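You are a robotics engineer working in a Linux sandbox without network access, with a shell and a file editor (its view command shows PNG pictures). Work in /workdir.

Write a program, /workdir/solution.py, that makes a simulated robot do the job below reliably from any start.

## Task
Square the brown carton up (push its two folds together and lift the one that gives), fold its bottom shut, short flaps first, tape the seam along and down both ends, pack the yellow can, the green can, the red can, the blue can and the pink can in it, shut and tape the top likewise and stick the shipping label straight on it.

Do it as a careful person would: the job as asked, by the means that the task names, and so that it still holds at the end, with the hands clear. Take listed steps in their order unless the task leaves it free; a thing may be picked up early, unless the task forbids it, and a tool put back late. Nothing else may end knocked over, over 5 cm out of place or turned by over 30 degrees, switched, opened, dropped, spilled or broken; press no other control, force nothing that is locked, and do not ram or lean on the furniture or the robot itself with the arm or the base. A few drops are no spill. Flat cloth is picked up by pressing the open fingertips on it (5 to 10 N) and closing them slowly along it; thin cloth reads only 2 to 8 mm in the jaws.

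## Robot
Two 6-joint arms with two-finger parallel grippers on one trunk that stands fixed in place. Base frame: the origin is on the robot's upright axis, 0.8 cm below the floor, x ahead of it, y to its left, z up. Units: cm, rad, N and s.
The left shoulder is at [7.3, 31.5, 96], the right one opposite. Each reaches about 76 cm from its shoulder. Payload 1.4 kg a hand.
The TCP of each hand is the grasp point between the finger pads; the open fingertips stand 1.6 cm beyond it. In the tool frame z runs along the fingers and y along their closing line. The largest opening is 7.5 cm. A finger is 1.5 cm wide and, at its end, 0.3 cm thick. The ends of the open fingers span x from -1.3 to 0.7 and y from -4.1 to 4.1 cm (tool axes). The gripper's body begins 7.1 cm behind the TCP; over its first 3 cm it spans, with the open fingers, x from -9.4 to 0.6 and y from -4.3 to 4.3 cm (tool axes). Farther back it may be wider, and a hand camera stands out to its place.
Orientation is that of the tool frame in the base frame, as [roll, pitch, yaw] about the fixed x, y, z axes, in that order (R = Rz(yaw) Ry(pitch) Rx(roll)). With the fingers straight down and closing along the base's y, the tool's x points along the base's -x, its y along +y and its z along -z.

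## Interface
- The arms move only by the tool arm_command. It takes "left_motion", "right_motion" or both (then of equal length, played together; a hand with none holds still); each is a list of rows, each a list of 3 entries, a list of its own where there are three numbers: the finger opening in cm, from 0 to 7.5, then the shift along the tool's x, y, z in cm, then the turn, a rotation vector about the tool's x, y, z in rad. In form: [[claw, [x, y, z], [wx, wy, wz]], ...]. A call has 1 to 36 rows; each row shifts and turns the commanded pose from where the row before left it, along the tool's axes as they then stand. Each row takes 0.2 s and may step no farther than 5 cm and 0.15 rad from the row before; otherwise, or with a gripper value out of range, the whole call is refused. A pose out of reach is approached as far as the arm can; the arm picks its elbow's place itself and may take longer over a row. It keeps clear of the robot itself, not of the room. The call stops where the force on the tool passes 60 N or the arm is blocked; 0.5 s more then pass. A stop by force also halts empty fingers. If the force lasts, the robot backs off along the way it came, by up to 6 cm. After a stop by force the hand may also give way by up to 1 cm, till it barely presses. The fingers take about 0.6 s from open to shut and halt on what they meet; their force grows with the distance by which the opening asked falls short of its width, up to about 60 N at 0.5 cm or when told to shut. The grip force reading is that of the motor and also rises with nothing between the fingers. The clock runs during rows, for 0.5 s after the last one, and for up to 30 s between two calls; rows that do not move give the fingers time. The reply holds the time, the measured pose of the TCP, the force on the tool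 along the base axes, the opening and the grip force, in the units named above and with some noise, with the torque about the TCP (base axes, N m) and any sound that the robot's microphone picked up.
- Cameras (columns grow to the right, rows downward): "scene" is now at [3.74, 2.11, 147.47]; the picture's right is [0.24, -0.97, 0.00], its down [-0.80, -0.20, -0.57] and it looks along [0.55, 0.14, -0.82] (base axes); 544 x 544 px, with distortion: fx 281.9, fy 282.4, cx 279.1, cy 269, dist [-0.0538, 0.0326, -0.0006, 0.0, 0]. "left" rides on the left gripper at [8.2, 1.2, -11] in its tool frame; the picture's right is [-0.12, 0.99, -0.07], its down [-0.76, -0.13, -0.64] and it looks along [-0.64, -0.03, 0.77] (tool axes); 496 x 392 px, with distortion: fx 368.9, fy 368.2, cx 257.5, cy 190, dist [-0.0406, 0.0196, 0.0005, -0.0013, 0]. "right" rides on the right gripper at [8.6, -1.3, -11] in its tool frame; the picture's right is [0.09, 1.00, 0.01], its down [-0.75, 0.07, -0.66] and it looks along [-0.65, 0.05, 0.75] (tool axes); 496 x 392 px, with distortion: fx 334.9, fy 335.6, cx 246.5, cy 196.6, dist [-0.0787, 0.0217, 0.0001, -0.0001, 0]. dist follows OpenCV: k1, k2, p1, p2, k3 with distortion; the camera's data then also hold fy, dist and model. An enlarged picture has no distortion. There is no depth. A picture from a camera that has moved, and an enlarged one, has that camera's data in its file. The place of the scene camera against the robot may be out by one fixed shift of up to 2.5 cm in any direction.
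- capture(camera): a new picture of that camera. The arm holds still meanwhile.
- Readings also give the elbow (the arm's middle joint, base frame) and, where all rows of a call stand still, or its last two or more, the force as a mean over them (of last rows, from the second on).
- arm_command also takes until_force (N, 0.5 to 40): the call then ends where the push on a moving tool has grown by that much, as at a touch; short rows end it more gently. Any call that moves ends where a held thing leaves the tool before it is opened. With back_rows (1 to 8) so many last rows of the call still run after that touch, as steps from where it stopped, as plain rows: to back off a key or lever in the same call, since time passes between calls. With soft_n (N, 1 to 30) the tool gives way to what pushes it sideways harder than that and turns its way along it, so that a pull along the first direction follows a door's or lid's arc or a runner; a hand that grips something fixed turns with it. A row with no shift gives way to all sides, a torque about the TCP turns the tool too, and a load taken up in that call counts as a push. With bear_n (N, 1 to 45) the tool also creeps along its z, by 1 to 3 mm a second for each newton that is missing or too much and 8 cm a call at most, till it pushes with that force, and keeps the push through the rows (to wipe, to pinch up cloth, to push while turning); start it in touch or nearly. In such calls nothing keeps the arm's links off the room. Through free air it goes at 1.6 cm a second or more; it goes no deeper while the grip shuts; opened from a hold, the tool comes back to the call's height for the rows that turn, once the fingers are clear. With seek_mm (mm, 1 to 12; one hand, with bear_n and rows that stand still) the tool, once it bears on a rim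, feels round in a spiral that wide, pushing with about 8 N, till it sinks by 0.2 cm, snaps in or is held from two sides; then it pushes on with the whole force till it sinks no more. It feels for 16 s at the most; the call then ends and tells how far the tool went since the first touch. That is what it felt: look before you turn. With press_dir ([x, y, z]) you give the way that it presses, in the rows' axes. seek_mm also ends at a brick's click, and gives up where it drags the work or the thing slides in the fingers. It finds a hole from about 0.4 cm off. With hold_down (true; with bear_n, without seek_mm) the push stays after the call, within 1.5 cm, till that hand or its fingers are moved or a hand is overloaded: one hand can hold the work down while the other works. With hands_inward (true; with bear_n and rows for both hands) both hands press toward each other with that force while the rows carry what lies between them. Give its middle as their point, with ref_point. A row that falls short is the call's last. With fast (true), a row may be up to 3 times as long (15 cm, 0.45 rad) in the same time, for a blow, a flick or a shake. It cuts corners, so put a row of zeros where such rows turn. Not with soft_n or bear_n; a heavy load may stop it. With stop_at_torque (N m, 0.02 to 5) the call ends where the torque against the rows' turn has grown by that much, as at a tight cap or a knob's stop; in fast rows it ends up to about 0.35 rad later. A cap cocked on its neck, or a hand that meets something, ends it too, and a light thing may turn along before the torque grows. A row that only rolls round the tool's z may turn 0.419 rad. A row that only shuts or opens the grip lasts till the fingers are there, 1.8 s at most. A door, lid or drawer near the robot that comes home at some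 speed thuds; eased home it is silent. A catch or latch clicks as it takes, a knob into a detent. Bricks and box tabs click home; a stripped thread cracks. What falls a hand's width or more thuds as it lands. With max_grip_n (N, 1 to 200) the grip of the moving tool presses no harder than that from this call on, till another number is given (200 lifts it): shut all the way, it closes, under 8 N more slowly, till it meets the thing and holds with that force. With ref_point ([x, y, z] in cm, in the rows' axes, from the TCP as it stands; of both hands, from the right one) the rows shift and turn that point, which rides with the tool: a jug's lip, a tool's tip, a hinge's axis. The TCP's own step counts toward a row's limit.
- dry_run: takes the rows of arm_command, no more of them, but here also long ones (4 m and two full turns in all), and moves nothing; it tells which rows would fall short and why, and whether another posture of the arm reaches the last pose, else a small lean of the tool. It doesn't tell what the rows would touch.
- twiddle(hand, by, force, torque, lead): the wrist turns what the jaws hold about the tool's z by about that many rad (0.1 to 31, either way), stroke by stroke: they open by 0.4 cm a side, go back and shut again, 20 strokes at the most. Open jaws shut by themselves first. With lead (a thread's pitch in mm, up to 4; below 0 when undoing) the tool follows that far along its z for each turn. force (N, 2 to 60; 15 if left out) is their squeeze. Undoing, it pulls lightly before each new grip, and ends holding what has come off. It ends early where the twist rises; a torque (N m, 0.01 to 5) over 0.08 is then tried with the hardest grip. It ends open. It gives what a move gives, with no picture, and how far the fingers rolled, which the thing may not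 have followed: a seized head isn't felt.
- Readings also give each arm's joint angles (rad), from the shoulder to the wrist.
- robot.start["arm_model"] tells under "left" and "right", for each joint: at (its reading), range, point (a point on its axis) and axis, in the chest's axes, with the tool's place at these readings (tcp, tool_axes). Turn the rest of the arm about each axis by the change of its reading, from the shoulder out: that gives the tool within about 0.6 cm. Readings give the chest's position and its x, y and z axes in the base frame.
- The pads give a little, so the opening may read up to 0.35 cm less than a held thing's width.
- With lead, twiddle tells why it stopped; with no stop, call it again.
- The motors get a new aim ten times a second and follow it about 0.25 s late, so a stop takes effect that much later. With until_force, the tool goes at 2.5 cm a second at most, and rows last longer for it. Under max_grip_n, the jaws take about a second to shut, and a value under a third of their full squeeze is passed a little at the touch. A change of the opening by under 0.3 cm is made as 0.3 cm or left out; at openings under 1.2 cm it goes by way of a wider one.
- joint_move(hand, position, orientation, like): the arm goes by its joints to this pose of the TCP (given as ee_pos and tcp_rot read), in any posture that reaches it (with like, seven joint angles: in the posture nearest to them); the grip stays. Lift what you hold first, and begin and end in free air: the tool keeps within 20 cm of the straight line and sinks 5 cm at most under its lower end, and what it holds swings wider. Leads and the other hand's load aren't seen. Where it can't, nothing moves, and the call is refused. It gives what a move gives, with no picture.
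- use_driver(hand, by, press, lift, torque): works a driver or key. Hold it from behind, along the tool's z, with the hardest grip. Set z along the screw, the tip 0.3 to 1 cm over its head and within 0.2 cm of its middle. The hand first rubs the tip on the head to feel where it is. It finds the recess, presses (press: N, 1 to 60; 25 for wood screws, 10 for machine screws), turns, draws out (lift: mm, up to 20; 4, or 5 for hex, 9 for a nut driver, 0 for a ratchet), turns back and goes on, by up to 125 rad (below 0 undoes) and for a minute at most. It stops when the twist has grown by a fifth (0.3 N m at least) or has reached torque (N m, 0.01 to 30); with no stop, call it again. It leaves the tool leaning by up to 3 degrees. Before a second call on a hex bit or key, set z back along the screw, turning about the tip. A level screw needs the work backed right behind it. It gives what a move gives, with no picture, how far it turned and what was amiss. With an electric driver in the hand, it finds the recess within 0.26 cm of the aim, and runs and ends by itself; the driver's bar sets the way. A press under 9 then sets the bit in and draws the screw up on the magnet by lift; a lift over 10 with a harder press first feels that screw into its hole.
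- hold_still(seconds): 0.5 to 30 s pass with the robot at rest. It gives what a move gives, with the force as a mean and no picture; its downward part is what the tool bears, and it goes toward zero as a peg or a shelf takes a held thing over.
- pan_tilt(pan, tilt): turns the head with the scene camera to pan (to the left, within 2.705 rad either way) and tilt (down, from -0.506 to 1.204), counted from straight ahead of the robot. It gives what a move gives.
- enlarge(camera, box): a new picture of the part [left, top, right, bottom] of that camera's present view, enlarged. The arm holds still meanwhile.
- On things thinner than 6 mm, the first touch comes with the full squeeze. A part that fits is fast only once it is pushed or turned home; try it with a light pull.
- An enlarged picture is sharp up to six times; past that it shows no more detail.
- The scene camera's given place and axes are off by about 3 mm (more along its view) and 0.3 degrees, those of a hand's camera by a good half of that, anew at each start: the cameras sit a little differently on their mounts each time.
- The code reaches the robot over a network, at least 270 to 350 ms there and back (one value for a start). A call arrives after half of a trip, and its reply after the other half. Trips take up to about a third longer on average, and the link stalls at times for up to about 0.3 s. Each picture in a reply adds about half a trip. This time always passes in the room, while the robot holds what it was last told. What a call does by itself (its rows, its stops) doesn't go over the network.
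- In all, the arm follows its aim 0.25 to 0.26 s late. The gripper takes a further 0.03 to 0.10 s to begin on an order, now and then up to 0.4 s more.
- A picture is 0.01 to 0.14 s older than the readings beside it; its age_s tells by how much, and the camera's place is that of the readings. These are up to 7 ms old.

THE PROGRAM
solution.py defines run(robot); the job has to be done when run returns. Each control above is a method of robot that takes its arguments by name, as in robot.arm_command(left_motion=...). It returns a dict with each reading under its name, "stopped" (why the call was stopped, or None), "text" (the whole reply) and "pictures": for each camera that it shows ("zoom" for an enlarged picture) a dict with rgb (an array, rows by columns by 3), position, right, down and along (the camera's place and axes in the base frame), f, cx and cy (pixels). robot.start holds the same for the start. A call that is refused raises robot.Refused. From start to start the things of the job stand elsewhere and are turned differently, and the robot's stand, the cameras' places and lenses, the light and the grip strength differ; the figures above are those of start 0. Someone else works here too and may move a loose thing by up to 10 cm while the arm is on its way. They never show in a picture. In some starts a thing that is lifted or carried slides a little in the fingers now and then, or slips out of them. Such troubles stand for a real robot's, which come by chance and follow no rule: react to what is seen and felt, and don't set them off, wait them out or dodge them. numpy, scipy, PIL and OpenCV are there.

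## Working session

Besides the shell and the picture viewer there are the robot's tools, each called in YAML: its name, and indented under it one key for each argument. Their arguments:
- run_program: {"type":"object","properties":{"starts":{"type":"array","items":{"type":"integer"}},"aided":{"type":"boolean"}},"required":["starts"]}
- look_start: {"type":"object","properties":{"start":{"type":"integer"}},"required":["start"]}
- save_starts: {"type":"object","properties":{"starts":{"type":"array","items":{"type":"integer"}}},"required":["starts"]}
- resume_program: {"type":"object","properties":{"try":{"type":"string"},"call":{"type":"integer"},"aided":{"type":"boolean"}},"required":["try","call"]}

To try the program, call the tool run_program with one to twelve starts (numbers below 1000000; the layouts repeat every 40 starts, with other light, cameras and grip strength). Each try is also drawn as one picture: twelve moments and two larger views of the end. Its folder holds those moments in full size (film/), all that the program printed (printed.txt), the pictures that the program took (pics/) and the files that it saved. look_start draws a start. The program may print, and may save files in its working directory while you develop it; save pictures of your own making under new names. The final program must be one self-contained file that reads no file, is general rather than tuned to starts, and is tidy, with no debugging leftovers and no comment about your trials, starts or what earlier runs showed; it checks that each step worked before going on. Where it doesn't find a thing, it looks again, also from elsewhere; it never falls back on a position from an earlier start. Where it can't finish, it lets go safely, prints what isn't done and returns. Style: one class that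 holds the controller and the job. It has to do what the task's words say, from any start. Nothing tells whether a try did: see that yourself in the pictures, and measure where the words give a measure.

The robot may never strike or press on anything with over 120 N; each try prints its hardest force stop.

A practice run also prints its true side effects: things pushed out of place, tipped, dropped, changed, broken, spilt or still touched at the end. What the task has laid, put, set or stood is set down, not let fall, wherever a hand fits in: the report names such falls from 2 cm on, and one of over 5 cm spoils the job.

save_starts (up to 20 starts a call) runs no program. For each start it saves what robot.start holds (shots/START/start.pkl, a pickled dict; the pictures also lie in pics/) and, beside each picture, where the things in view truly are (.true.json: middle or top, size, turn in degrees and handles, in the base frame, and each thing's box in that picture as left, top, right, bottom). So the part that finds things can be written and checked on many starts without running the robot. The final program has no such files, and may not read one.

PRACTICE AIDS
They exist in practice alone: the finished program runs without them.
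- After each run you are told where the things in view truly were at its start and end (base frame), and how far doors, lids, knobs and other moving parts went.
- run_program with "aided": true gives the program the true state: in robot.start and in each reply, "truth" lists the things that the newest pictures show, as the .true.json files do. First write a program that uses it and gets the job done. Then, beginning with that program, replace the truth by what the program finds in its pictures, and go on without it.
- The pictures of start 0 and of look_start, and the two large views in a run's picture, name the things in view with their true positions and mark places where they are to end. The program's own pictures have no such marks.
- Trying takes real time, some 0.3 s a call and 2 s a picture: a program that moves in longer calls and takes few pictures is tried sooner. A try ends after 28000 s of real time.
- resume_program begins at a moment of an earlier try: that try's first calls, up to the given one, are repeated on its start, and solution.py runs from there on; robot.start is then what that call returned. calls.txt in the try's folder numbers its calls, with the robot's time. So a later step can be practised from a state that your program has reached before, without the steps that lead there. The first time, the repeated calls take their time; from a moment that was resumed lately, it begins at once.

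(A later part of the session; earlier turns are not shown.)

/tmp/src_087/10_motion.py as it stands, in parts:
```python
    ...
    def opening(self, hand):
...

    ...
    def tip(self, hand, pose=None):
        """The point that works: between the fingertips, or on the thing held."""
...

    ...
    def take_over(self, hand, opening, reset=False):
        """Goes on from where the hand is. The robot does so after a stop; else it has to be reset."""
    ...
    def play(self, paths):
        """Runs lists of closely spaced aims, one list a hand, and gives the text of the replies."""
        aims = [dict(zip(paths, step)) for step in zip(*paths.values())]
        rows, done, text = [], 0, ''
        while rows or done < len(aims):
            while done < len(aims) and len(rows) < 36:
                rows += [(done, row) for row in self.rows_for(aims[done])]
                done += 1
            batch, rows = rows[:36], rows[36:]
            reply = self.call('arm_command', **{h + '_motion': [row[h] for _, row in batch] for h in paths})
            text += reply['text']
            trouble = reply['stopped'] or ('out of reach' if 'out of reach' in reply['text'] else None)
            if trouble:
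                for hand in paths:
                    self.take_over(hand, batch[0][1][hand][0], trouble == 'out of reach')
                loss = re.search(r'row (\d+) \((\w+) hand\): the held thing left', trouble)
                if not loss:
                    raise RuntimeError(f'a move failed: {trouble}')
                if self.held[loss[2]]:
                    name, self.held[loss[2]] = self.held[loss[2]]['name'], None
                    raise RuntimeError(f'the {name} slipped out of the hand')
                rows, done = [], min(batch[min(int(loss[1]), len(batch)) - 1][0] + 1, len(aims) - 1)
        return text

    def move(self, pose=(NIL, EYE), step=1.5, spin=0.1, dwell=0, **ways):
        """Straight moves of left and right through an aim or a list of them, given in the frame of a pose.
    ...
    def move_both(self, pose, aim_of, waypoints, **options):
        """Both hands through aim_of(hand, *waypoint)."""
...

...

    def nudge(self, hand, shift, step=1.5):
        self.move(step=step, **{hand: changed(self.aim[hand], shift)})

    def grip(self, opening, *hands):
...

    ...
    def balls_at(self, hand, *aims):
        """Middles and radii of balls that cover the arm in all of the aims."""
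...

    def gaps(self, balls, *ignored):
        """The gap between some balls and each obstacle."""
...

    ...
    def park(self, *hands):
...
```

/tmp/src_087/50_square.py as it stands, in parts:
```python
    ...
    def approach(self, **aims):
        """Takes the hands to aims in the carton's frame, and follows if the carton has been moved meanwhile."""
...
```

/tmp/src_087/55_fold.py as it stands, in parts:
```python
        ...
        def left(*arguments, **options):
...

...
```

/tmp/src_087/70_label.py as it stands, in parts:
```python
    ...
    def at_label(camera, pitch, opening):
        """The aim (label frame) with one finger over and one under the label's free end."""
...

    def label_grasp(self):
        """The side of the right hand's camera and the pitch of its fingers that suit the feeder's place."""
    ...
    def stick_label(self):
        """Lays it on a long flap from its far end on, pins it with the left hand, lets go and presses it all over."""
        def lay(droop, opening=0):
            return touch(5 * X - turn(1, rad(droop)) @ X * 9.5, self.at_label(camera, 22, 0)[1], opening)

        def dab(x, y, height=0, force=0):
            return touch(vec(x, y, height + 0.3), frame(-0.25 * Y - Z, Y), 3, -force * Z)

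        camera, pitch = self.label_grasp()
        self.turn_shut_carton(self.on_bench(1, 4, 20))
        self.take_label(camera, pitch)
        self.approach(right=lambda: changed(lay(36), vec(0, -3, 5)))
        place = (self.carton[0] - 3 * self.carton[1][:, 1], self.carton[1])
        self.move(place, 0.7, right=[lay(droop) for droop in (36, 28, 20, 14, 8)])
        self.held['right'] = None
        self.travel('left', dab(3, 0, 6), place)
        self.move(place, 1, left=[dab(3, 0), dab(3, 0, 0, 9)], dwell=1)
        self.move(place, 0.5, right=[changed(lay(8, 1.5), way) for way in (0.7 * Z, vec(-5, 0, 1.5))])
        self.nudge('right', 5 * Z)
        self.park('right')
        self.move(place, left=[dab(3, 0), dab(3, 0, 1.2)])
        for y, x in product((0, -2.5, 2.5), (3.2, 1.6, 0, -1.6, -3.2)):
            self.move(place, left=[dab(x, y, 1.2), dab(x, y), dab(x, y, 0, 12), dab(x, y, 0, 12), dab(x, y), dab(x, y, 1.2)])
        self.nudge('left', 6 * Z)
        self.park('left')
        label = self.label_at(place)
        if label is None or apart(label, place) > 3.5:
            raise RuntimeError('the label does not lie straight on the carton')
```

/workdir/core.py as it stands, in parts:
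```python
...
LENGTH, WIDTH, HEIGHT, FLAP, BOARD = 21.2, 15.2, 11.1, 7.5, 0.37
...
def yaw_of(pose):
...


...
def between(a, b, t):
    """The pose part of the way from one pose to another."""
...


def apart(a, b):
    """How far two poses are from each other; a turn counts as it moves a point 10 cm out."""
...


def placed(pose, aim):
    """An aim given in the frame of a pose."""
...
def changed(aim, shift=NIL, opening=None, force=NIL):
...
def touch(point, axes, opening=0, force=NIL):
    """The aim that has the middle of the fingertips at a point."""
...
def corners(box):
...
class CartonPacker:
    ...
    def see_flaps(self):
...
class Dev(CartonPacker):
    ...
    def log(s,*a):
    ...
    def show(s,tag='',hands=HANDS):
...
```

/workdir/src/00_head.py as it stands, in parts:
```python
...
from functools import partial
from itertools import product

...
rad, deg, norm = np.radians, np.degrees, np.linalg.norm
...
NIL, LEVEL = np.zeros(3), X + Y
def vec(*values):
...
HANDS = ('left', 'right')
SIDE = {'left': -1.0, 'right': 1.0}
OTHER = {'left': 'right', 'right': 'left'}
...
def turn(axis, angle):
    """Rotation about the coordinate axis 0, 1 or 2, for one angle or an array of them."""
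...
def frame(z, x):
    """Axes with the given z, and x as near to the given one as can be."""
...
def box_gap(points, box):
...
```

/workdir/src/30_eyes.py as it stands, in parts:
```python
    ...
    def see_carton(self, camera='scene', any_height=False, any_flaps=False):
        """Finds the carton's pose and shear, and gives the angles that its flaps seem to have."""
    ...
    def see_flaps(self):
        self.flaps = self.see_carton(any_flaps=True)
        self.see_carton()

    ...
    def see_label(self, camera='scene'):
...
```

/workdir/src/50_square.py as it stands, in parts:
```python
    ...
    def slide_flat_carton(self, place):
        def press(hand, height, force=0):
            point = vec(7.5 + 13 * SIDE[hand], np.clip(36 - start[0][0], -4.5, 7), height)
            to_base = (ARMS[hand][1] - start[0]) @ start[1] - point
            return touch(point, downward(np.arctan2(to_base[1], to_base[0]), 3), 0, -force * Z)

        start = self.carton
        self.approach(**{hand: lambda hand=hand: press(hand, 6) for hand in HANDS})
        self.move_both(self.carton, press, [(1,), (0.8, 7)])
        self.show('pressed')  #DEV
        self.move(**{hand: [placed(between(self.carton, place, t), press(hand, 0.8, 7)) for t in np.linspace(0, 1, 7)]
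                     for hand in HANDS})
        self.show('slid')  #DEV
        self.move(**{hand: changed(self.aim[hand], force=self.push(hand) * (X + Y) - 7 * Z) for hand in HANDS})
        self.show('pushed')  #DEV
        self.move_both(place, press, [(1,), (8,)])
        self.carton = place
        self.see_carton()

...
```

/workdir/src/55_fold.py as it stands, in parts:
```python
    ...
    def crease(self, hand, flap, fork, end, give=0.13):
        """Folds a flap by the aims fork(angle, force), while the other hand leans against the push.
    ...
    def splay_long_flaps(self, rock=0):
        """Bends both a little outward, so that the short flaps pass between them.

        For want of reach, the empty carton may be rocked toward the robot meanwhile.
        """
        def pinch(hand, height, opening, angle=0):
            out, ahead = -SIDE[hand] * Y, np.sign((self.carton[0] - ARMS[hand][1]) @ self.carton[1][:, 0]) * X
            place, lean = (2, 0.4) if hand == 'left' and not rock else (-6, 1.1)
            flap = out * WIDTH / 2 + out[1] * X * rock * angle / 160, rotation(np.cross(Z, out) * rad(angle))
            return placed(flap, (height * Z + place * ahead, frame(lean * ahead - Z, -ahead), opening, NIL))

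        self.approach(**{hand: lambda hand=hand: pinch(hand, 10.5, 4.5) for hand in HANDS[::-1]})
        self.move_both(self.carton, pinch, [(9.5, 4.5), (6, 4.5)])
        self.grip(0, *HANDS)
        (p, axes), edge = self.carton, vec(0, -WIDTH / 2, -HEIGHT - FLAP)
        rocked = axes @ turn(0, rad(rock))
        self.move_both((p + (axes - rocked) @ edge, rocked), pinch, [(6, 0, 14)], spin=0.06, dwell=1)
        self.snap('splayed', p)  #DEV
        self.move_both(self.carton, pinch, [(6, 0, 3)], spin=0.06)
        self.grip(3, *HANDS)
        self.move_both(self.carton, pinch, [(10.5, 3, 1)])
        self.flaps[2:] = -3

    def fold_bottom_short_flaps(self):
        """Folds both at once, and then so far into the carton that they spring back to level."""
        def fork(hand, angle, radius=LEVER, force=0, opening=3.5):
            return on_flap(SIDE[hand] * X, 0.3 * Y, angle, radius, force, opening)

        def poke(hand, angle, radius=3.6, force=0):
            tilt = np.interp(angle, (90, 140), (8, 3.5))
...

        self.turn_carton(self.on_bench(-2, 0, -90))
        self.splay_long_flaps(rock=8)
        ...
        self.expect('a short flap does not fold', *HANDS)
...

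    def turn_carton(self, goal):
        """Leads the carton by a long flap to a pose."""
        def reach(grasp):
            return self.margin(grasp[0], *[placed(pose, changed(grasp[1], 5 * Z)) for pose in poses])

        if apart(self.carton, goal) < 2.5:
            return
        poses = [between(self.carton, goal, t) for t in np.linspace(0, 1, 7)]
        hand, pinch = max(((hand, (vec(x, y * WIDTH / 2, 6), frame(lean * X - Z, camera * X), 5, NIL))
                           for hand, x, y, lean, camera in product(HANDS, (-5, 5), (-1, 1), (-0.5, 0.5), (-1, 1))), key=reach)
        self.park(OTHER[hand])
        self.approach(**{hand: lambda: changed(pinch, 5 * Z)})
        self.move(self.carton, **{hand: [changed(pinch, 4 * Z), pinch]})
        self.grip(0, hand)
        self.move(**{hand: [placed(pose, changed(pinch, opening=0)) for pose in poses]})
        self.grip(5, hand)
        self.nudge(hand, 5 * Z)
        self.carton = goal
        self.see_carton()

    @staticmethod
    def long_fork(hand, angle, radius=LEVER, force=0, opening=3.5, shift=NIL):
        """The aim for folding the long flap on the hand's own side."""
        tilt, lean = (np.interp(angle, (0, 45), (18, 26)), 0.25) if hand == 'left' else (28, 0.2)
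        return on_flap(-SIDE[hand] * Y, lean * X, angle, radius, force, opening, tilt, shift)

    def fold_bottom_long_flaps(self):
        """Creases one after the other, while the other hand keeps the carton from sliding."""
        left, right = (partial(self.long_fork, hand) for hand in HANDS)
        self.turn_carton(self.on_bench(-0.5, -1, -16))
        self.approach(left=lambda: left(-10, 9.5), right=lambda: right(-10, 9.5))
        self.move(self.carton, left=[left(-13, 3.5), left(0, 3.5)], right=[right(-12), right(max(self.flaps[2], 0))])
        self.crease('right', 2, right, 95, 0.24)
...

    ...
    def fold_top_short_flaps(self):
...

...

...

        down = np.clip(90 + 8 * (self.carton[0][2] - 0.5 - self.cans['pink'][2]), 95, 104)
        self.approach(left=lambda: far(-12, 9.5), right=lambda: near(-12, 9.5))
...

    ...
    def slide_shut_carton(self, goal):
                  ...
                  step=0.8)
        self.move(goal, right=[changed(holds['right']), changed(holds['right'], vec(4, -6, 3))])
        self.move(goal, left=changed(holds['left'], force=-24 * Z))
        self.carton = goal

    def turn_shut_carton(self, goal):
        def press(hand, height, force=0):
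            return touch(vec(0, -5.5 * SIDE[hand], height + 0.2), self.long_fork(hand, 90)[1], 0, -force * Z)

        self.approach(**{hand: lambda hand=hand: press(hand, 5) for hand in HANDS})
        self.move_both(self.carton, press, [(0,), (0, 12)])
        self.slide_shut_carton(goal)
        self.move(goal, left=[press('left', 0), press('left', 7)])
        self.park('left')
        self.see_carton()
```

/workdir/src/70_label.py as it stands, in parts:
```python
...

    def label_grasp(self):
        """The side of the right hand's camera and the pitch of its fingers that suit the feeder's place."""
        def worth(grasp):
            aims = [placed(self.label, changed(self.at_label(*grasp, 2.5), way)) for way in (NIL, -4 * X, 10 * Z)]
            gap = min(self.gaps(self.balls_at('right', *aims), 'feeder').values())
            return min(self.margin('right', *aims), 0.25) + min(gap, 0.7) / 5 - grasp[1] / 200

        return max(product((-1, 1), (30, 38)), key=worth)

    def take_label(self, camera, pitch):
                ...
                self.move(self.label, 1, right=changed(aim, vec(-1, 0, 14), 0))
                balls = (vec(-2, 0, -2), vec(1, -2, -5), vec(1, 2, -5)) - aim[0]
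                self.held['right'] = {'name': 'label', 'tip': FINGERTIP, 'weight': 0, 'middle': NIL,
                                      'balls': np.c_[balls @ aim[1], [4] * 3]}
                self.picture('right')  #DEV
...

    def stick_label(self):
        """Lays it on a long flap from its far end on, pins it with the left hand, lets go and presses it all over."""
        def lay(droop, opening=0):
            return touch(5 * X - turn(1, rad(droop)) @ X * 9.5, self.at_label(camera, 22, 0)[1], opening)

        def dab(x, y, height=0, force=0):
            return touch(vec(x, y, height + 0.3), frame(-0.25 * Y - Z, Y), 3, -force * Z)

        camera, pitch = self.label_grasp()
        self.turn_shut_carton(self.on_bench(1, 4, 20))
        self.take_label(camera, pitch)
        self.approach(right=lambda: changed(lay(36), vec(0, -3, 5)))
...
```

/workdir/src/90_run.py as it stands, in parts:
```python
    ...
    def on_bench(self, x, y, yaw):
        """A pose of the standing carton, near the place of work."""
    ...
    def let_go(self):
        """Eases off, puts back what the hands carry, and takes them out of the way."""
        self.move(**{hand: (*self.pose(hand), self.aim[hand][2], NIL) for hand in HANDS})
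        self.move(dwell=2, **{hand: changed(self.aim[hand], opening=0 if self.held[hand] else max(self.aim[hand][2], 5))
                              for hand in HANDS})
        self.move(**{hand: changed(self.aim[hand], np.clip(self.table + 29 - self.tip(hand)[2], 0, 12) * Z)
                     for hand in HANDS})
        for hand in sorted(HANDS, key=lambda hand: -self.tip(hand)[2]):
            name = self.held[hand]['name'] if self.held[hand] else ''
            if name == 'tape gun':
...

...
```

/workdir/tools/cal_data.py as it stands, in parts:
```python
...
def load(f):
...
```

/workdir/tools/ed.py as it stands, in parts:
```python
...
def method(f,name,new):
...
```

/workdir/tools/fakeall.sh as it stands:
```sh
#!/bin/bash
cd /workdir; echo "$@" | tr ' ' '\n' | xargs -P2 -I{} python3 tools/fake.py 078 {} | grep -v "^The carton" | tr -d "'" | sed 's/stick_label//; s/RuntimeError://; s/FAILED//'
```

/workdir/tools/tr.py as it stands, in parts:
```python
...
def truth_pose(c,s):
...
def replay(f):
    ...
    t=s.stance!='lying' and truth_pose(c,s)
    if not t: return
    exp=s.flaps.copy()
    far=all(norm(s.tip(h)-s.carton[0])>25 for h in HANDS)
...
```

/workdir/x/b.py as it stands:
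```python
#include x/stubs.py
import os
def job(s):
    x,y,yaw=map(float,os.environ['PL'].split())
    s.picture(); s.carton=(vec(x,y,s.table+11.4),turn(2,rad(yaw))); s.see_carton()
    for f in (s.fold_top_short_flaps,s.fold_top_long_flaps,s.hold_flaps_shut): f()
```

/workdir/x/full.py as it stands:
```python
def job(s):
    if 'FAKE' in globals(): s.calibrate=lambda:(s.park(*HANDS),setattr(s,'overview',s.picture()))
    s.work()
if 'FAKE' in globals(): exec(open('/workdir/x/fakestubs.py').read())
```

```bash
cd /workdir && python3 - <<'E'
import sys; sys.path.insert(0,'tools'); from ed import *
sub('tools/tr.py',"    if not t: return\n","""    n=int(os.path.basename(f)[1:4])
    for k in range(1,5):
        g=os.path.dirname(f)+f'/truth_{n+k:03d}.json'
        if t is None and os.path.exists(g): c['truth']={a['name']:a for a in json.load(open(g))}; t=truth_pose(c,s)
    if not t: return
""")
E
ls runs/087_start83/truth_20[0-3].json; python3 -c "
import json; print([t['name'] for t in json.load(open('/workdir/runs/087_start83/truth_200.json'))])"; ANY=1 F=12 python3 tools/tr.py 086 087 2>&1| cut -c1-130
```

```text
runs/087_start83/truth_200.json
runs/087_start83/truth_202.json
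['brown carton', 'yellow can', 'brown carton inside', 'green can', 'red can', 'blue can', 'pink can', 'shipping label', 'red tape gun']
086_start85 422 xy -0.1 -0.4 yaw -1 seen 86 15 6 -2 true 57 12 1 0 exp 96 96 -3 -3 0.95
086_start85 447 xy 0.1 0.4 yaw 1 seen 97 21 -3 2 true 57 14 -1 -1 exp 96 96 -3 -3 0.95
087_start80 491 xy 0.0 -0.1 yaw -0 seen 84 29 2 -3 true 61 25 -2 -1 exp 102 0 -3 -3 0.96
087_start80 525 xy 0.0 0.4 yaw 0 seen 85 29 -2 1 true 61 25 -2 -1 exp 102 0 -3 -3 0.96
087_start85 217 xy 0.6 -0.8 yaw 38 seen 91 89 23 2 true 88 90 25 1 exp 95 95 -3 -3 0.96
087_start85 246 xy -0.6 0.8 yaw -38 seen 50 100 97 16 true 89 nan 49 -9 exp 95 95 -3 -3 0.78
087_start86 470 xy 0.0 0.0 yaw 0 seen 87 24 -0 -0 true 56 20 -1 -2 exp 94 94 -3 -3 0.96
12 outliers 7
7 sd [ 0.39  0.41 20.18 14.18  2.13 17.29  8.99] 95 [ 0.63  0.75 37.74 28.71  4.35 35.05 19.03]
5 sd [0.09 0.34 0.51 5.91 1.22 2.48 2.22] 95 [ 0.14  0.45  0.78 37.66  6.42  4.56  3.09]
```

```bash
cd /workdir && grep -n "see_flaps" src/*.py | head && python3 - <<'E'
import sys; sys.path.insert(0,'tools'); from ed import *
sub('30_eyes.py',"self.flaps = self.see_carton(any_flaps=True)","self.flaps = self.see_carton(None, any_flaps=True)")
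sub('10_motion.py','''                for hand in paths:
                    self.take_over(hand, batch[0][1][hand][0], trouble == 'out of reach')
                loss = re.search(r'row (\\d+) \\((\\w+) hand\\): the held thing left', trouble)
''','''                loss = re.search(r'row (\\d+) \\((\\w+) hand\\): the held thing left', trouble)
                for hand in paths:
                    self.take_over(hand, batch[0][1][hand][0], not loss)
''','''    def nudge(self''','''    def catch_up(self):
        """Leads both hands on along the table by as much as they trail, till they are where they were meant to be."""
        goals = {hand: self.tip(hand, self.aim[hand]) for hand in HANDS}
        for _ in range(3):
            short = {hand: (goals[hand] - self.tip(hand)) * LEVEL for hand in HANDS}
            self.log('short', *[v.round(1) for v in short.values()])  #DEV
            if max(map(norm, short.values())) < 0.8:
                break
            self.move(step=0.7, **{hand: changed(aim, short[hand], force=aim[3]) for hand, aim in self.aim.items()})

    def nudge(self''')
sub('50_square.py','''        self.show('pressed')  #DEV
''','','''        self.show('slid')  #DEV
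        self.move(**{hand: changed(self.aim[hand], force=self.push(hand) * (X + Y) - 7 * Z) for hand in HANDS})
        self.show('pushed')  #DEV
''','''        self.catch_up()
''',"(0.8, 7)]","(0.8, 6)]","press(hand, 0.8, 7)","press(hand, 0.8, 6)")
method('55_fold.py','turn_carton','''
    def turn_carton(self, goal):
        """Leads the carton by a long flap to a pose."""
        def grasp(hand, side, x, lean, camera):
            flap = side * WIDTH / 2 * Y, turn(0, side * rad(max(self.flaps[2 + (side > 0)], 0)))
            return hand, [placed(flap, (vec(x, 0, z), frame(lean * X - Z, camera * X), 5, NIL)) for z in (11, 10, 6)]

        def reach(choice):
            return self.margin(choice[0], *[placed(pose, choice[1][0]) for pose in poses])

        if apart(self.carton, goal) < 2.5:
            return
        poses = [between(self.carton, goal, t) for t in np.linspace(0, 1, 7)]
        sides = [side for side, angle in zip((-1, 1), self.flaps[2:]) if angle < self.flaps[2:].min() + 15]
        hand, (above, near, pinch) = max(starmap(grasp, product(HANDS, sides, (-5, 5), (-0.5, 0.5), (-1, 1))), key=reach)
        self.park(OTHER[hand])
        self.approach(**{hand: lambda: above})
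        self.move(self.carton, **{hand: [near, pinch]})
        self.pinch_flaps(hand)
        self.move(**{hand: [placed(between(self.carton, goal, t), changed(pinch, opening=0)) for t in np.linspace(0, 1, 7)]})
        self.grip(5, hand)
        self.move(goal, **{hand: above})
        self.carton = goal
        self.see_carton()
        if apart(self.carton, goal) > 6:
            raise RuntimeError('the carton does not follow the hand')

    def pinch_flaps(self, *hands):
        self.grip(0, *hands)
        if not all(0.12 < self.opening(hand) < 1 for hand in hands):
            raise RuntimeError('the fingers missed a flap')
''')
sub('50_square.py','''            self.grip(0, *HANDS)
            if min(map(self.opening, HANDS)) < 0.12:
                raise RuntimeError('the fingers missed a flap')
''','''            self.pinch_flaps(*HANDS)
''')
sub('00_head.py','import product','import product, starmap')
sub('55_fold.py','''        self.move(goal, right=[changed(holds['right']), changed(holds['right'], vec(4, -6, 3))])
        self.move(goal, left=changed(holds['left'], force=-24 * Z))
        self.carton = goal
''','''        self.catch_up()
        self.move(goal, left=changed(holds['left'], force=-24 * Z), right=changed(holds['right']))
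        self.move(goal, right=changed(holds['right'], vec(4, -6, 3)))
        self.carton = goal
''',"        down = np.clip(90 + 8","        self.flaps[:2] = self.flaps[:2].clip(0, 50)\n        down = np.clip(90 + 8")
method('55_fold.py','turn_shut_carton','''
    def turn_shut_carton(self, goal):
        """Turns it to the left by pushing on the long walls near opposite corners."""
        def push(hand, gap, height, force=0):
            out = -SIDE[hand] * Y
            return touch(out * (WIDTH / 2 + gap) + vec(7 * SIDE[hand], 0, height), frame(0.2 * X - 0.8 * out - Z, -X),
                         0, -force * out)

        if apart(self.carton, goal) < 2.5:
            return
        self.approach(**{hand: lambda hand=hand: push(hand, 3, 2) for hand in HANDS})
        self.move_both(self.carton, push, [(2.5, -4), (0.4, -4)])
        self.move(step=0.8, **{hand: [placed(between(self.carton, goal, t), push(hand, 0.4, -4, 3))
                                      for t in np.linspace(0, 1, 5)] for hand in HANDS})
        self.catch_up()
        self.move_both(goal, push, [(1, -4), (3, -3), (3, 4)])
        self.carton = goal
        self.park('left')
        self.see_carton()
''')
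sub('70_label.py','''    def label_grasp(self):
        """The side of the right hand's camera and the pitch of its fingers that suit the feeder's place."""
        def worth(grasp):
            aims = [placed(self.label, changed(self.at_label(*grasp, 2.5), way)) for way in (NIL, -4 * X, 10 * Z)]
            gap = min(self.gaps(self.balls_at('right', *aims), 'feeder').values())
            return min(self.margin('right', *aims), 0.25) + min(gap, 0.7) / 5 - grasp[1] / 200

        return max(product((-1, 1), (30, 38)), key=worth)
''','''    def laying_label(self, camera, droop, opening=0):
        """The aim (frame of the label's place) that has the far end of the drooping label on the carton."""
        return touch(5 * X - turn(1, rad(droop)) @ X * 9.5, self.at_label(camera, 22, 0)[1], opening)

    def label_plan(self):
        """The carton's pose, the side of the right hand's camera and its pitch that suit the feeder's place."""
        def worth(plan):
            pose, camera, pitch = plan
            aims = [placed(self.label, changed(self.at_label(camera, pitch, 2.5), way)) for way in (NIL, -4 * X, 10 * Z)]
            points, radii = self.balls_at('right', *aims)
            carton = pose[0] - HEIGHT / 2 * Z, pose[1], vec(LENGTH, WIDTH, HEIGHT) / 2 + 0.3
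            gap = min(*self.gaps((points, radii), 'feeder', 'carton').values(), (box_gap(points, carton) - radii).min())
            margin = self.margin('right', *aims, *[placed(pose, self.laying_label(camera, droop)) for droop in (8, 50)])
            return min(margin, 0.2) + min(gap, 0.7) / 5 - pitch / 200 - apart(pose, self.carton) / 300

        poses = [self.carton] + [self.on_bench(1, y, 22) for y in (3, 6, 9)]
        return max(product(poses, (-1, 1), (30, 38)), key=worth)
''','''        def lay(droop, opening=0):
            return touch(5 * X - turn(1, rad(droop)) @ X * 9.5, self.at_label(camera, 22, 0)[1], opening)

''','','''        camera, pitch = self.label_grasp()
        self.turn_shut_carton(self.on_bench(1, 4, 20))
''','''        self.park('left')
        self.see_label()
        pose, camera, pitch = self.label_plan()
        self.log('plan', pose[0], deg(yaw_of(pose)), camera, pitch)  #DEV
        lay = partial(self.laying_label, camera)
        self.turn_shut_carton(pose)
''',"balls = (vec(-2, 0, -2), vec(1, -2, -5), vec(1, 2, -5)) - aim[0]","balls = vec((-2, 0, -1.5), (2, -2, -3), (2, 2, -3), (1, -2, -5), (1, 2, -5)) - aim[0]","[4] * 3]","[4] * 5]")
sub('90_run.py','''        self.move(**{hand: (*self.pose(hand), self.aim[hand][2], NIL) for hand in HANDS})
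        self.move(dwell=2, **{hand: changed(self.aim[hand], opening=0 if self.held[hand] else max(self.aim[hand][2], 5))
                              for hand in HANDS})
        self.move(**{hand: changed(self.aim[hand], np.clip(self.table + 29 - self.tip(hand)[2], 0, 12) * Z)
                     for hand in HANDS})
        for hand in sorted(HANDS, key=lambda hand: -self.tip(hand)[2]):
''','''        with suppress(RuntimeError):
            self.move(**{hand: (*self.pose(hand), self.aim[hand][2], NIL) for hand in HANDS})
        hands = sorted(HANDS, key=lambda hand: -self.tip(hand)[2])
        for hand in hands:
            with suppress(RuntimeError):
                self.grip(0 if self.held[hand] else np.clip(self.opening(hand) + 1.5, 3, 7.5), hand)
                self.nudge(hand, np.clip(self.table + 29 - self.tip(hand)[2], 0, 12) * Z)
            self.take_over(hand, self.aim[hand][2], True)
        for hand in hands:
''')
E
python3 tools/b.py x/full.py && cat tools/fake.py | head -60 | cut -c1-220; tools/fakeall.sh 5 14 | cut -c1-700
```

```text
src/30_eyes.py:155:    def see_flaps(self):
src/90_run.py:37:            self.see_flaps()
#!/usr/bin/env python3
# kinematic pre-check of the dev build: fake.py [run dir with pictures]; scene pictures are re-projections of that run's last scene picture
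import os,sys,glob,shutil
os.environ['OMP_NUM_THREADS']='1'
W='/tmp/fk'+''.join(sys.argv[2:3]); shutil.rmtree(W,True); os.makedirs(W); os.chdir(W)
G={'FAKE':True}; exec(open('/workdir/solution.py').read(),G); globals().update(G)
src=sys.argv[1] if len(sys.argv)>1 else '065_start18'; f=sorted(glob.glob(f'/workdir/runs/{src}*/p*s.jpg') or glob.glob('/workdir/runs/065_start18/p*s.jpg'))[-1]
C=pickle.load(open(f[:-4]+'.pkl','rb')); C['rgb']=cv2.imread(f)[...,::-1].copy(); TR=list({t['name']:t for g in sorted(glob.glob(f'/workdir/runs/{src}*/truth*')) if not STATE or int(g[-8:-5])<=STATE['n']+1 for t in json.
LAY=int(sys.argv[2]) if len(sys.argv)>2 else None; WORST={}
if LAY is not None:
    T={'shipping label':{'name':'shipping label','centre':[64,-30,0],'yaw':-90,'foot_top_z':0},'red tape gun':{'name':'red tape gun','centre':[34,-42,0],'yaw':-90}}
    for g in [g for d in glob.glob('/workdir/runs/*start*') if int(d.split('start')[1])%40==LAY and int(d.split('/')[-1][:3])>83 and os.path.exists(d+'/sights.pkl') for g in sorted(glob.glob(d+'/truth*'))[:1]]: T|={t['na
    T|={t['name']:t for g in glob.glob(f'/workdir/shots/{LAY}/pics/*.true.json') for t in json.load(open(g))['things']}
    can=[t for n,t in T.items() if n.endswith(' can')][0]; z=can['foot_top_z'][0]; T['shipping label']['centre'][2]=z+7.5; T['red tape gun']['centre'][2]=z+2.9
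    for i,c in enumerate(SLOTS): T.setdefault(c+' can',dict(can,name=c+' can',centre=[26+8*i,58,z+4]))
    TR=list(T.values())
raw=lambda c:dict(rgb=c['rgb'],position=c['position'],right=c['axes'][:,0],along=c['axes'][:,2],f=c['focus'][0],fy=c['focus'][1],cx=c['centre'][0],cy=c['centre'][1],dist=c['k'])
class R:
    class Refused(Exception): pass
    AQ=[]
    def __init__(s):
        s.start=dict(STATE['reading']) if STATE else pickle.load(open('/workdir/shots/18/start.pkl','rb')); s.r=dict(s.start,stopped=None,text='',truth=TR); s.n=STATE['n'] if STATE else 0
        s.c=dict(STATE['commanded']) if STATE else {h:(vec(*s.r[h+'_ee_pos']),Rotation.from_euler('xyz',s.r[h+'_tcp_rot']).as_matrix()) for h in HANDS}
    def out(s,**k): s.n+=1; return dict(s.r,**k)
    def arm_command(s,**kw):
        n=len(next(v for k,v in kw.items() if 'motion' in k)); out=[]; AQ=s.AQ; s.AQ=[]; assert 0<n<=36; s.r['t']+=0.2*n+0.85
        for i in range(n):
            Q=[]; m=[]
            for h in HANDS:
                if h+'_motion' in kw:
                    w,d,o=kw[h+'_motion'][i]; p,A=s.c[h]; s.c[h]=(p+A@d,A@rotation(o)); s.r[h+'_opening']=w; assert 0<=w<=7.5,w
                q,mm=inverse(ARMS[h],*s.c[h]); m.append(mm); Q.append(arm_balls(ARMS[h],q[None],hand_balls(s.r[h+'_opening'])))
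            g=norm(Q[0][0][0][:,None]-Q[1][0][0],axis=-1)-Q[0][1][:,None]-Q[1][1]
            out.append((g.min(),min((box_gap(P,b)-r).min() for P,r in Q for b in TRUNK),*m,*np.unravel_index(g.argmin(),g.shape)))
        out=np.array(out)
        D=s.dev; st=[f for f in traceback.extract_stack() if f.name not in('move','play','call','arm_command','move_both','nudge','grip','travel','roll','approach','park')][-1]
        if LAY is not None:
            for k,v,lim in (('lean',-round(D.leant),-22 if 'gun' in st.name else -9),('hands',out[:,0].min(),-0.6 if 'bottom_long' in st.name else 0.2),('body',out[:,1].min(),0.3),('mL',out[:,2].min(),0.03),('mR',out[:,3
                if v<lim and st.name in os.environ.get('V','').split(): print('  ',st.name,open('/workdir/solution.py').readlines()[st.lineno-1].strip()[:60],k,round(float(v),2),out[out[:,0].argmin(),4:] if k=='hands' el
                if v<lim: WORST[st.name+':'+k]=min(WORST.get(st.name+':'+k,9),round(float(v),2))
        elif out[:,:2].min()<0.7 or out[:,2:4].min()<0.06: print(s.n+1,[f'{f.name}:{f.lineno}' for f in traceback.extract_stack()][3:-3],'gap,body,margins',out[:,:4].min(0),'pair',out[out[:,0].argmin(),4:],'rows',out[:,:
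        D=s.dev; names=' '.join(f.name for f in traceback.extract_stack())
        for h in HANDS:
            if s.r[h+'_opening']==0: s.r[h+'_opening']=2*D.can_radius if '_can' in names and h=='left' else 2.17 if h=='right' and('gun' in names or 'tape' in names) else 0.25
        for h in HANDS:
            p,A=forward(ARMS[h],D.posture[h]-D.joint_error(h,D.posture[h]-D.joint_offset[h])); s.r[h+'_ee_pos']=p.tolist(); s.r[h+'_tcp_rot']=Rotation.from_matrix(A).as_euler('xyz').tolist()
        return s.out(text='heard: snap' if 'tape_seam' in names else '')
    def capture(s,camera): return s.out(pictures={camera:raw(C)})
    def enlarge(s,camera,box):
        k=544/(box[2]-box[0]); c=dict(C,rgb=cv2.resize(C['rgb'][box[1]:box[3],box[0]:box[2]],(544,544),interpolation=cv2.INTER_CUBIC),focus=C['focus']*k,centre=(C['centre']+.5-box[:2])*k-.5)
        return s.out(pictures={'zoom':raw(c)})
    def joint_move(s,hand,position,orientation): s.c[hand]=(vec(*position),Rotation.from_euler('xyz',orientation).as_matrix()); return s.out()
    def __getattr__(s,k): return lambda **kw:s.out()
ini=Dev.__init__
def init(s,r,st): r.dev=s; ini(s,r,st)
Dev.__init__=init; Dev.show=Dev.tell=Dev.dump=lambda *a,**k:None; Dev.picture=CartonPacker.picture
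le=Dev.lead
def lead(s,h,a):
    r=le(s,h,a); s.robot.AQ.append(arm_balls(s.arm[h],s.posture[h][None],hand_balls(a[2]))); return r
Dev.lead=lead
Trying again: the fingers missed a flap.
Trying again: the fingers missed a flap.
Stopped: the fingers missed a flap. Not done: packing the cans, folding the top shut, taping the top, putting the tape gun back, sticking the label on.
5 {stroke:hands: -0.87} [[204] TROUBLE the fingers missed a flap, [218] TROUBLE the fingers missed a flap] turn_carton  t 423.55
Trying again: the fingers missed a flap.
Trying again: the fingers missed a flap.
Stopped: the fingers missed a flap. Not done: packing the cans, folding the top shut, taping the top, putting the tape gun back, sticking the label on.
14 {stroke:hands: -0.86} [[205] TROUBLE the fingers missed a flap, [219] TROUBLE the fingers missed a flap] turn_carton  t 423.2
```

```bash
cd /workdir && sed -i "s/if '_can' in names and h=='left'/if '_can' in names and 'turn_carton' not in names and (h=='left' or 'shift_can' in names)/; s/'approach','park')/'approach','park','stroke','crease','catch_up')/" tools/fake.py && V="fold_top_short_flaps fold_top_long_flaps fold_bottom_long_flaps" tools/fakeall.sh 5 | cut -c1-300; tools/fakeall.sh 3 17 32 34 | cut -c1-300; grep -h plan /tmp/fk{3,17,32,34}/log.txt
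```

```text
   fold_bottom_long_flaps self.crease(right, 2, right, 95, 0.24) hands -0.87 [17. 11.] 4 [-0.3, -0.7, -0.9, -0.8]
   fold_top_short_flaps self.move(self.carton, right=[changed(near(down, 5, 0, 40),  hands 0.17 [20. 18.] 13 [2.0, 1.2, 0.2, 1.1, 2.0, 2.6, 3.4, 3.3, 4.2, 5.1, 5.8, 6.7, 6.7]
5 {fold_bottom_long_flaps:hands: -0.87, fold_top_short_flaps:hands: 0.17, slide_shut_carton:hands: -1.73, :hands: 0.13} [] stick_label  t 734.6
3 {fold_bottom_long_flaps:hands: -0.86, grip_gun:mR: 0.03, put_gun_down:mR: 0.02, slide_shut_carton:hands: -1.82} []   t 737.2
17 {fold_bottom_long_flaps:hands: -0.87, turn_carton_over:gun handle: -0.37, fold_top_short_flaps:hands: 0.12, slide_shut_carton:hands: -1.77} []   t 744.95
32 {fold_bottom_long_flaps:hands: -0.87, fold_top_short_flaps:hands: 0.1, slide_shut_carton:hands: -1.8} []   t 710.2
34 {fold_bottom_long_flaps:hands: -0.86, fold_top_short_flaps:hands: 0.08, slide_shut_carton:hands: -1.82} []   t 774.95
[384] plan [42.    3.   85.07] 22.0 -1 30
[392] plan [42.    6.   84.47] 22.0 -1 30
[375] plan [42.    3.   84.77] 22.0 1 30
[401] plan [42.    3.   85.07] 22.0 1 30
```

```bash
cd /workdir && python3 - <<'E'
import sys; sys.path.insert(0,'tools'); from ed import *
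sub('55_fold.py',"left=[left(-13, 3.5), left(0, 3.5)]","left=[left(-13, 3.5), left(0, 3.5, 0, 2.8)]")
E
python3 tools/b.py x/full.py; V="slide_shut_carton stick_label" tools/fakeall.sh 5 | cut -c1-300
```

```text
   slide_shut_carton self.move(goal, left=changed(holds[left], force=-24 * Z),  hands -1.73 [1. 9.] 4 [2.5, 1.0, -0.5, -1.7]
   slide_shut_carton self.move(goal, right=changed(holds[right], vec(4, -6, 3)) hands -0.8 [1. 9.] 6 [-0.8, 0.2, 1.3, 2.5, 3.7, 4.9]
    self.nudge(right, 5 * Z) hands 0.13 [0. 6.] 4 [1.4, 0.9, 0.4, 0.1]
5 {fold_top_short_flaps:hands: 0.17, slide_shut_carton:hands: -1.73, :hands: 0.13} [] stick_label  t 734.6
```

```bash
cd /workdir && python3 - <<'E'
import sys; sys.path.insert(0,'tools'); from ed import *
sub('55_fold.py','''        self.move(goal, left=changed(holds['left'], force=-24 * Z), right=changed(holds['right']))
        self.move(goal, right=changed(holds['right'], vec(4, -6, 3)))
''','''        self.move(goal, left=holds['left'], right=[changed(holds['right']), changed(holds['right'], vec(4, -6, 3))])
        self.move(goal, left=changed(holds['left'], force=-24 * Z))
''')
sub('70_label.py',"        self.nudge('right', 5 * Z)\n","        self.nudge('right', vec(0, -3, 4))\n")
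E
python3 tools/b.py x/full.py; tools/fakeall.sh 5 34 | cut -c1-300
```

```text
34 {fold_top_short_flaps:hands: 0.08} []   t 775.75
5 {fold_top_short_flaps:hands: 0.17} []   t 735.4
```

run_program:
  starts: [80,81,83,84,85,86,88,89,95,97,112,114]
  aided: true

```text
start 80: the program ran to its end; ended at 478 s after 262 calls; force stops 0; side effects: none; picture: runs/089_start80/film.png
truly, at the start (base frame, cm): yellow can middle [70.8, 23.1, 78.9], turned -8.0 degrees; brown carton inside top [47.7, 11.4, 82.6], turned -113.0 degrees; green can middle [45.0, 26.4, 78.9], turned 112.0 degrees; red can middle [62.0, 33.3, 78.9], turned -85.0 degrees; blue can middle [42.2, 44.9, 78.9], turned -5.0 degrees; pink can middle [60.8, 46.1, 78.9], turned 63.0 degrees; shipping label middle [74.8, -23.0, 82.3], turned -119.0 degrees; brown carton back bottom flap middle [37.8, -0.7, 75.9], turned to 0.0 degrees (shut 90.0, open 0.0); brown carton back wall middle [46.5, -4.4, 75.9], turned to 178.0 degrees (shut 90.0, open 0.0); brown carton front bottom flap middle [43.7, 13.1, 74.9], turned to 0.0 degrees (shut 90.0, open 0.0); brown carton left bottom flap middle [45.2, 15.7, 75.6], turned to 0.0 degrees (shut 90.0, open 0.0); brown carton back top flap middle [55.1, -8.0, 75.9], turned to 0.0 degrees (shut 90.0, open 0.0); brown carton left wall middle [53.5, 12.2, 75.6], turned to 2.0 degrees (shut 90.0, open 0.0); brown carton front top flap middle [60.9, 5.8, 74.9], turned to 0.0 degrees (shut 90.0, open 0.0); brown carton left top flap middle [61.8, 8.7, 75.6], turned to 0.0 degrees (shut 90.0, open 0.0)
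truly, at the end (base frame, cm): brown carton middle [41.6, 5.1, 74.9], turned -94.0 degrees; yellow can middle [70.8, 23.1, 78.9], turned -8.0 degrees; brown carton inside top [36.6, 5.4, 82.6], turned -94.0 degrees; green can middle [34.2, 38.3, 78.9], turned 82.0 degrees; red can middle [62.0, 33.3, 78.9], turned -85.0 degrees; blue can middle [42.2, 44.9, 78.9], turned -5.0 degrees; pink can middle [60.8, 46.1, 78.9], turned 63.0 degrees; shipping label middle [74.8, -23.0, 82.3], turned -119.0 degrees; red tape gun middle [47.3, -33.6, 77.7], turned -20.0 degrees
truly, parts that move: brown carton back bottom flap turns from 90 (shut) to 0 (open) degrees: 0 at the start, 0 to 0.6 on the way, 0.6 at the end; brown carton back wall turns from 90 (shut) to 0 (open) degrees: 178 at the start, 178 to 178 on the way, 178 at the end; brown carton front bottom flap turns from 90 (shut) to 0 (open) degrees: 0 at the start, 0 to 0.2 on the way, -0 at the end; brown carton left bottom flap turns from 90 (shut) to 0 (open) degrees: 0 at the start, -0.1 to 0.3 on the way, 0.3 at the end; brown carton back top flap turns from 90 (shut) to 0 (open) degrees: 0 at the start, 0 to 0.4 on the way, 0.4 at the end; brown carton left wall turns from 90 (shut) to 0 (open) degrees: 2 at the start, 2 to 2 on the way, 2 at the end; brown carton front top flap turns from 90 (shut) to 0 (open) degrees: 0 at the start, 0 to 0.2 on the way, -0 at the end; brown carton left top flap turns from 90 (shut) to 0 (open) degrees: 0 at the start, 0 to 0.4 on the way, 0.4 at the end
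Trying again: the carton does not stay open.
Trying again: the fold does not give.
Trying again: the fold does not give.
Trying again: the fold does not give.
Stopped: the fold does not give. Not done: squaring the carton up, folding its bottom shut, taping the bottom, turning the carton over, packing the cans, folding the top shut, taping the top, putting the tape gun back, sticking the label on.

start 81: the program ran to its end; ended at 937 s after 466 calls; force stops 0; side effects: none; picture: runs/089_start81/film.png
truly, at the start (base frame, cm): brown carton middle [36.1, 5.3, 74.5], turned -75.0 degrees; yellow can middle [44.6, 42.0, 78.8], turned 10.0 degrees; brown carton inside top [31.3, 4.0, 82.2], turned -75.0 degrees; green can middle [54.4, 36.8, 78.8], turned 45.0 degrees; red can middle [36.0, 34.3, 78.8], turned -176.0 degrees; blue can middle [57.5, 14.4, 78.8], turned 140.0 degrees; pink can middle [21.4, 27.6, 78.8], turned -117.0 degrees; shipping label middle [55.8, -27.5, 81.9], turned -105.0 degrees; red tape gun middle [34.7, -33.9, 77.3], turned -69.0 degrees; brown carton right bottom flap middle [32.0, -14.4, 74.8], turned to -0.0 degrees (shut 90.0, open 0.0); brown carton back bottom flap middle [30.9, -11.6, 75.5], turned to 0.0 degrees (shut 90.0, open 0.0); label feeder middle [58.3, -28.1, 78.1], turned -105.0 degrees; brown carton right wall middle [40.7, -12.1, 74.8], turned to 2.0 degrees (shut 90.0, open 0.0); brown carton back wall middle [39.9, -9.2, 75.5], turned to 178.0 degrees (shut 90.0, open 0.0); brown carton back top flap middle [49.0, -6.8, 75.5], turned to 0.0 degrees (shut 90.0, open 0.0)
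truly, at the end (base frame, cm): brown carton middle [34.5, 2.2, 80.1], turned 158.0 degrees; yellow can middle [41.2, 5.1, 79.5], turned -106.0 degrees; green can middle [35.3, 6.3, 79.2], turned -167.0 degrees; red can middle [23.1, 42.1, 78.8], turned -176.0 degrees; blue can middle [32.9, 56.2, 78.8], turned 130.0 degrees; pink can middle [21.4, 27.6, 78.8], turned -117.0 degrees; shipping label middle [55.8, -27.5, 81.9], turned -105.0 degrees; red tape gun middle [34.3, -34.1, 77.3], turned -68.0 degrees; brown carton back top flap middle [39.4, 16.0, 89.4], turned to 11.5 degrees (shut 90.0, open 0.0); brown carton right top flap middle [27.2, 13.4, 89.1], turned to 0.5 degrees (shut 90.0, open 0.0); brown carton back wall middle [39.7, 16.7, 80.1], turned to 92.6 degrees (shut 90.0, open 0.0)
truly, parts that move: brown carton right bottom flap turns from 90 (shut) to 0 (open) degrees: -0 at the start, -6.8 to 161.5 on the way, 90.4 at the end; brown carton back bottom flap turns from 90 (shut) to 0 (open) degrees: 0 at the start, -13.2 to 90.5 on the way, 90.3 at the end; brown carton right wall turns from 90 (shut) to 0 (open) degrees: 2 at the start, 2 to 135 on the way, 87.4 at the end; brown carton back wall turns from 90 (shut) to 0 (open) degrees: 178 at the start, 45 to 178 on the way, 92.6 at the end; brown carton back top flap turns from 90 (shut) to 0 (open) degrees: 0 at the start, -0.8 to 30 on the way, 11.5 at the end; brown carton left top flap turns from 90 (shut) to 0 (open) degrees: 0 at the start, -0.5 to 3.2 on the way, -0.3 at the end; brown carton front top flap turns from 90 (shut) to 0 (open) degrees: 0 at the start, -1.5 to 5.8 on the way, -0.9 at the end; brown carton left wall turns from 90 (shut) to 0 (open) degrees: 2 at the start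, 2 to 135 on the way, 87.4 at the end
Trying again: the fold does not give.
Trying again: a move failed: out of reach.
Trying again: the red can could not be gripped.
Trying again: the red can could not be gripped.
Stopped: the red can could not be gripped. Not done: packing the cans, folding the top shut, taping the top, putting the tape gun back, sticking the label on.

start 83: the program ran to its end; ended at 1091 s after 546 calls; force stops 0; side effects: none; picture: runs/089_start83/film.png
truly, at the start (base frame, cm): brown carton middle [39.9, 15.5, 74.3], turned -94.0 degrees; yellow can middle [30.1, 47.1, 78.6], turned 27.0 degrees; brown carton inside top [34.9, 15.8, 82.0], turned -94.0 degrees; green can middle [57.2, 35.0, 78.6], turned -155.0 degrees; red can middle [44.7, 58.0, 78.6], turned 126.0 degrees; blue can middle [54.5, 47.5, 78.6], turned -72.0 degrees; pink can middle [40.9, 37.7, 78.6], turned -18.0 degrees; shipping label middle [64.4, -17.0, 81.6], turned -91.0 degrees; red tape gun middle [46.1, -28.9, 77.0], turned -121.0 degrees; brown carton right top flap middle [47.7, -3.1, 74.6], turned to -0.0 degrees (shut 90.0, open 0.0); label feeder middle [67.0, -17.0, 77.9], turned -91.0 degrees; brown carton back wall middle [38.9, 0.5, 75.2], turned to 178.0 degrees (shut 90.0, open 0.0); brown carton back top flap middle [48.3, -0.1, 75.2], turned to 0.0 degrees (shut 90.0, open 0.0); brown carton back bottom flap middle [29.6, 1.1, 75.2], turned to 0.0 degrees (shut 90.0, open 0.0)
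truly, at the end (base frame, cm): brown carton middle [39.1, -0.9, 79.9], turned 179.0 degrees; yellow can middle [44.3, 3.1, 79.3], turned 56.0 degrees; brown carton inside top [39.3, 6.8, 74.9], turned 179.0 degrees; green can middle [38.1, 3.3, 79.0], turned -115.0 degrees; red can middle [31.7, 3.4, 79.3], turned -99.0 degrees; blue can middle [43.0, 9.1, 79.3], turned -135.0 degrees; pink can middle [35.4, 8.5, 79.3], turned -45.0 degrees; shipping label middle [64.4, -17.0, 81.6], turned -91.0 degrees; red tape gun middle [45.9, -28.9, 77.0], turned -122.0 degrees; brown carton back top flap middle [38.7, 12.5, 88.7], turned to 31.7 degrees (shut 90.0, open 0.0)
truly, parts that move: brown carton right top flap turns from 90 (shut) to 0 (open) degrees: -0 at the start, -0 to 1.4 on the way, 1.3 at the end; brown carton back wall turns from 90 (shut) to 0 (open) degrees: 178 at the start, 45 to 178 on the way, 92.6 at the end; brown carton back top flap turns from 90 (shut) to 0 (open) degrees: 0 at the start, -0.8 to 63.6 on the way, 31.7 at the end; brown carton back bottom flap turns from 90 (shut) to 0 (open) degrees: 0 at the start, -12.8 to 90.5 on the way, 90 at the end; brown carton left bottom flap turns from 90 (shut) to 0 (open) degrees: 0 at the start, -0.5 to 163.5 on the way, 89.7 at the end; brown carton left top flap turns from 90 (shut) to 0 (open) degrees: 0 at the start, -0.8 to 4 on the way, 1.2 at the end; brown carton front top flap turns from 90 (shut) to 0 (open) degrees: 0 at the start, -13.5 to 3.2 on the way, -1.2 at the end; brown carton left wall turns from 90 (shut) to 0 (open) degrees: 2 at the start, 2 to 135 on the way, 87.4 at the end
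Trying again: the fold does not give.
Trying again: the fingers missed a flap.
Trying again: the red can could not be gripped.
Trying again: the carton does not follow the hand.
Trying again: a short flap does not fold.
Stopped: a short flap does not fold. Not done: folding the top shut, taping the top, putting the tape gun back, sticking the label on.

start 84: the program ran to its end; ended at 870 s after 457 calls; force stops 1, the hardest at 100 N; side effects: blue can was let fall 4 cm into its place; picture: runs/089_start84/film.png
truly, at the start (base frame, cm): brown carton middle [44.4, 3.4, 73.3], turned -74.0 degrees; yellow can middle [65.2, 25.2, 77.4], turned 109.0 degrees; brown carton inside top [39.7, 2.0, 81.0], turned -74.0 degrees; green can middle [46.4, 25.7, 77.4], turned -167.0 degrees; red can middle [43.1, 51.0, 77.4], turned -74.0 degrees; blue can middle [43.5, 36.7, 77.4], turned 105.0 degrees; pink can middle [65.1, 2.0, 77.4], turned -148.0 degrees; shipping label middle [59.0, -32.7, 80.7], turned -112.0 degrees; red tape gun middle [36.8, -39.0, 76.1], turned -72.0 degrees; brown carton left bottom flap middle [35.0, 3.7, 74.0], turned to 0.0 degrees (shut 90.0, open 0.0); brown carton left wall middle [43.6, 6.3, 74.0], turned to 2.0 degrees (shut 90.0, open 0.0); brown carton right bottom flap middle [40.9, -16.4, 73.6], turned to -0.0 degrees (shut 90.0, open 0.0); brown carton front bottom flap middle [35.4, 0.7, 73.3], turned to 0.0 degrees (shut 90.0, open 0.0); brown carton back bottom flap middle [39.6, -13.6, 74.2], turned to 0.0 degrees (shut 90.0, open 0.0); brown carton left top flap middle [52.2, 8.8, 74.0], turned to 0.0 degrees (shut 90.0, open 0.0); label feeder middle [61.4, -33.7, 76.9], turned -112.0 degrees
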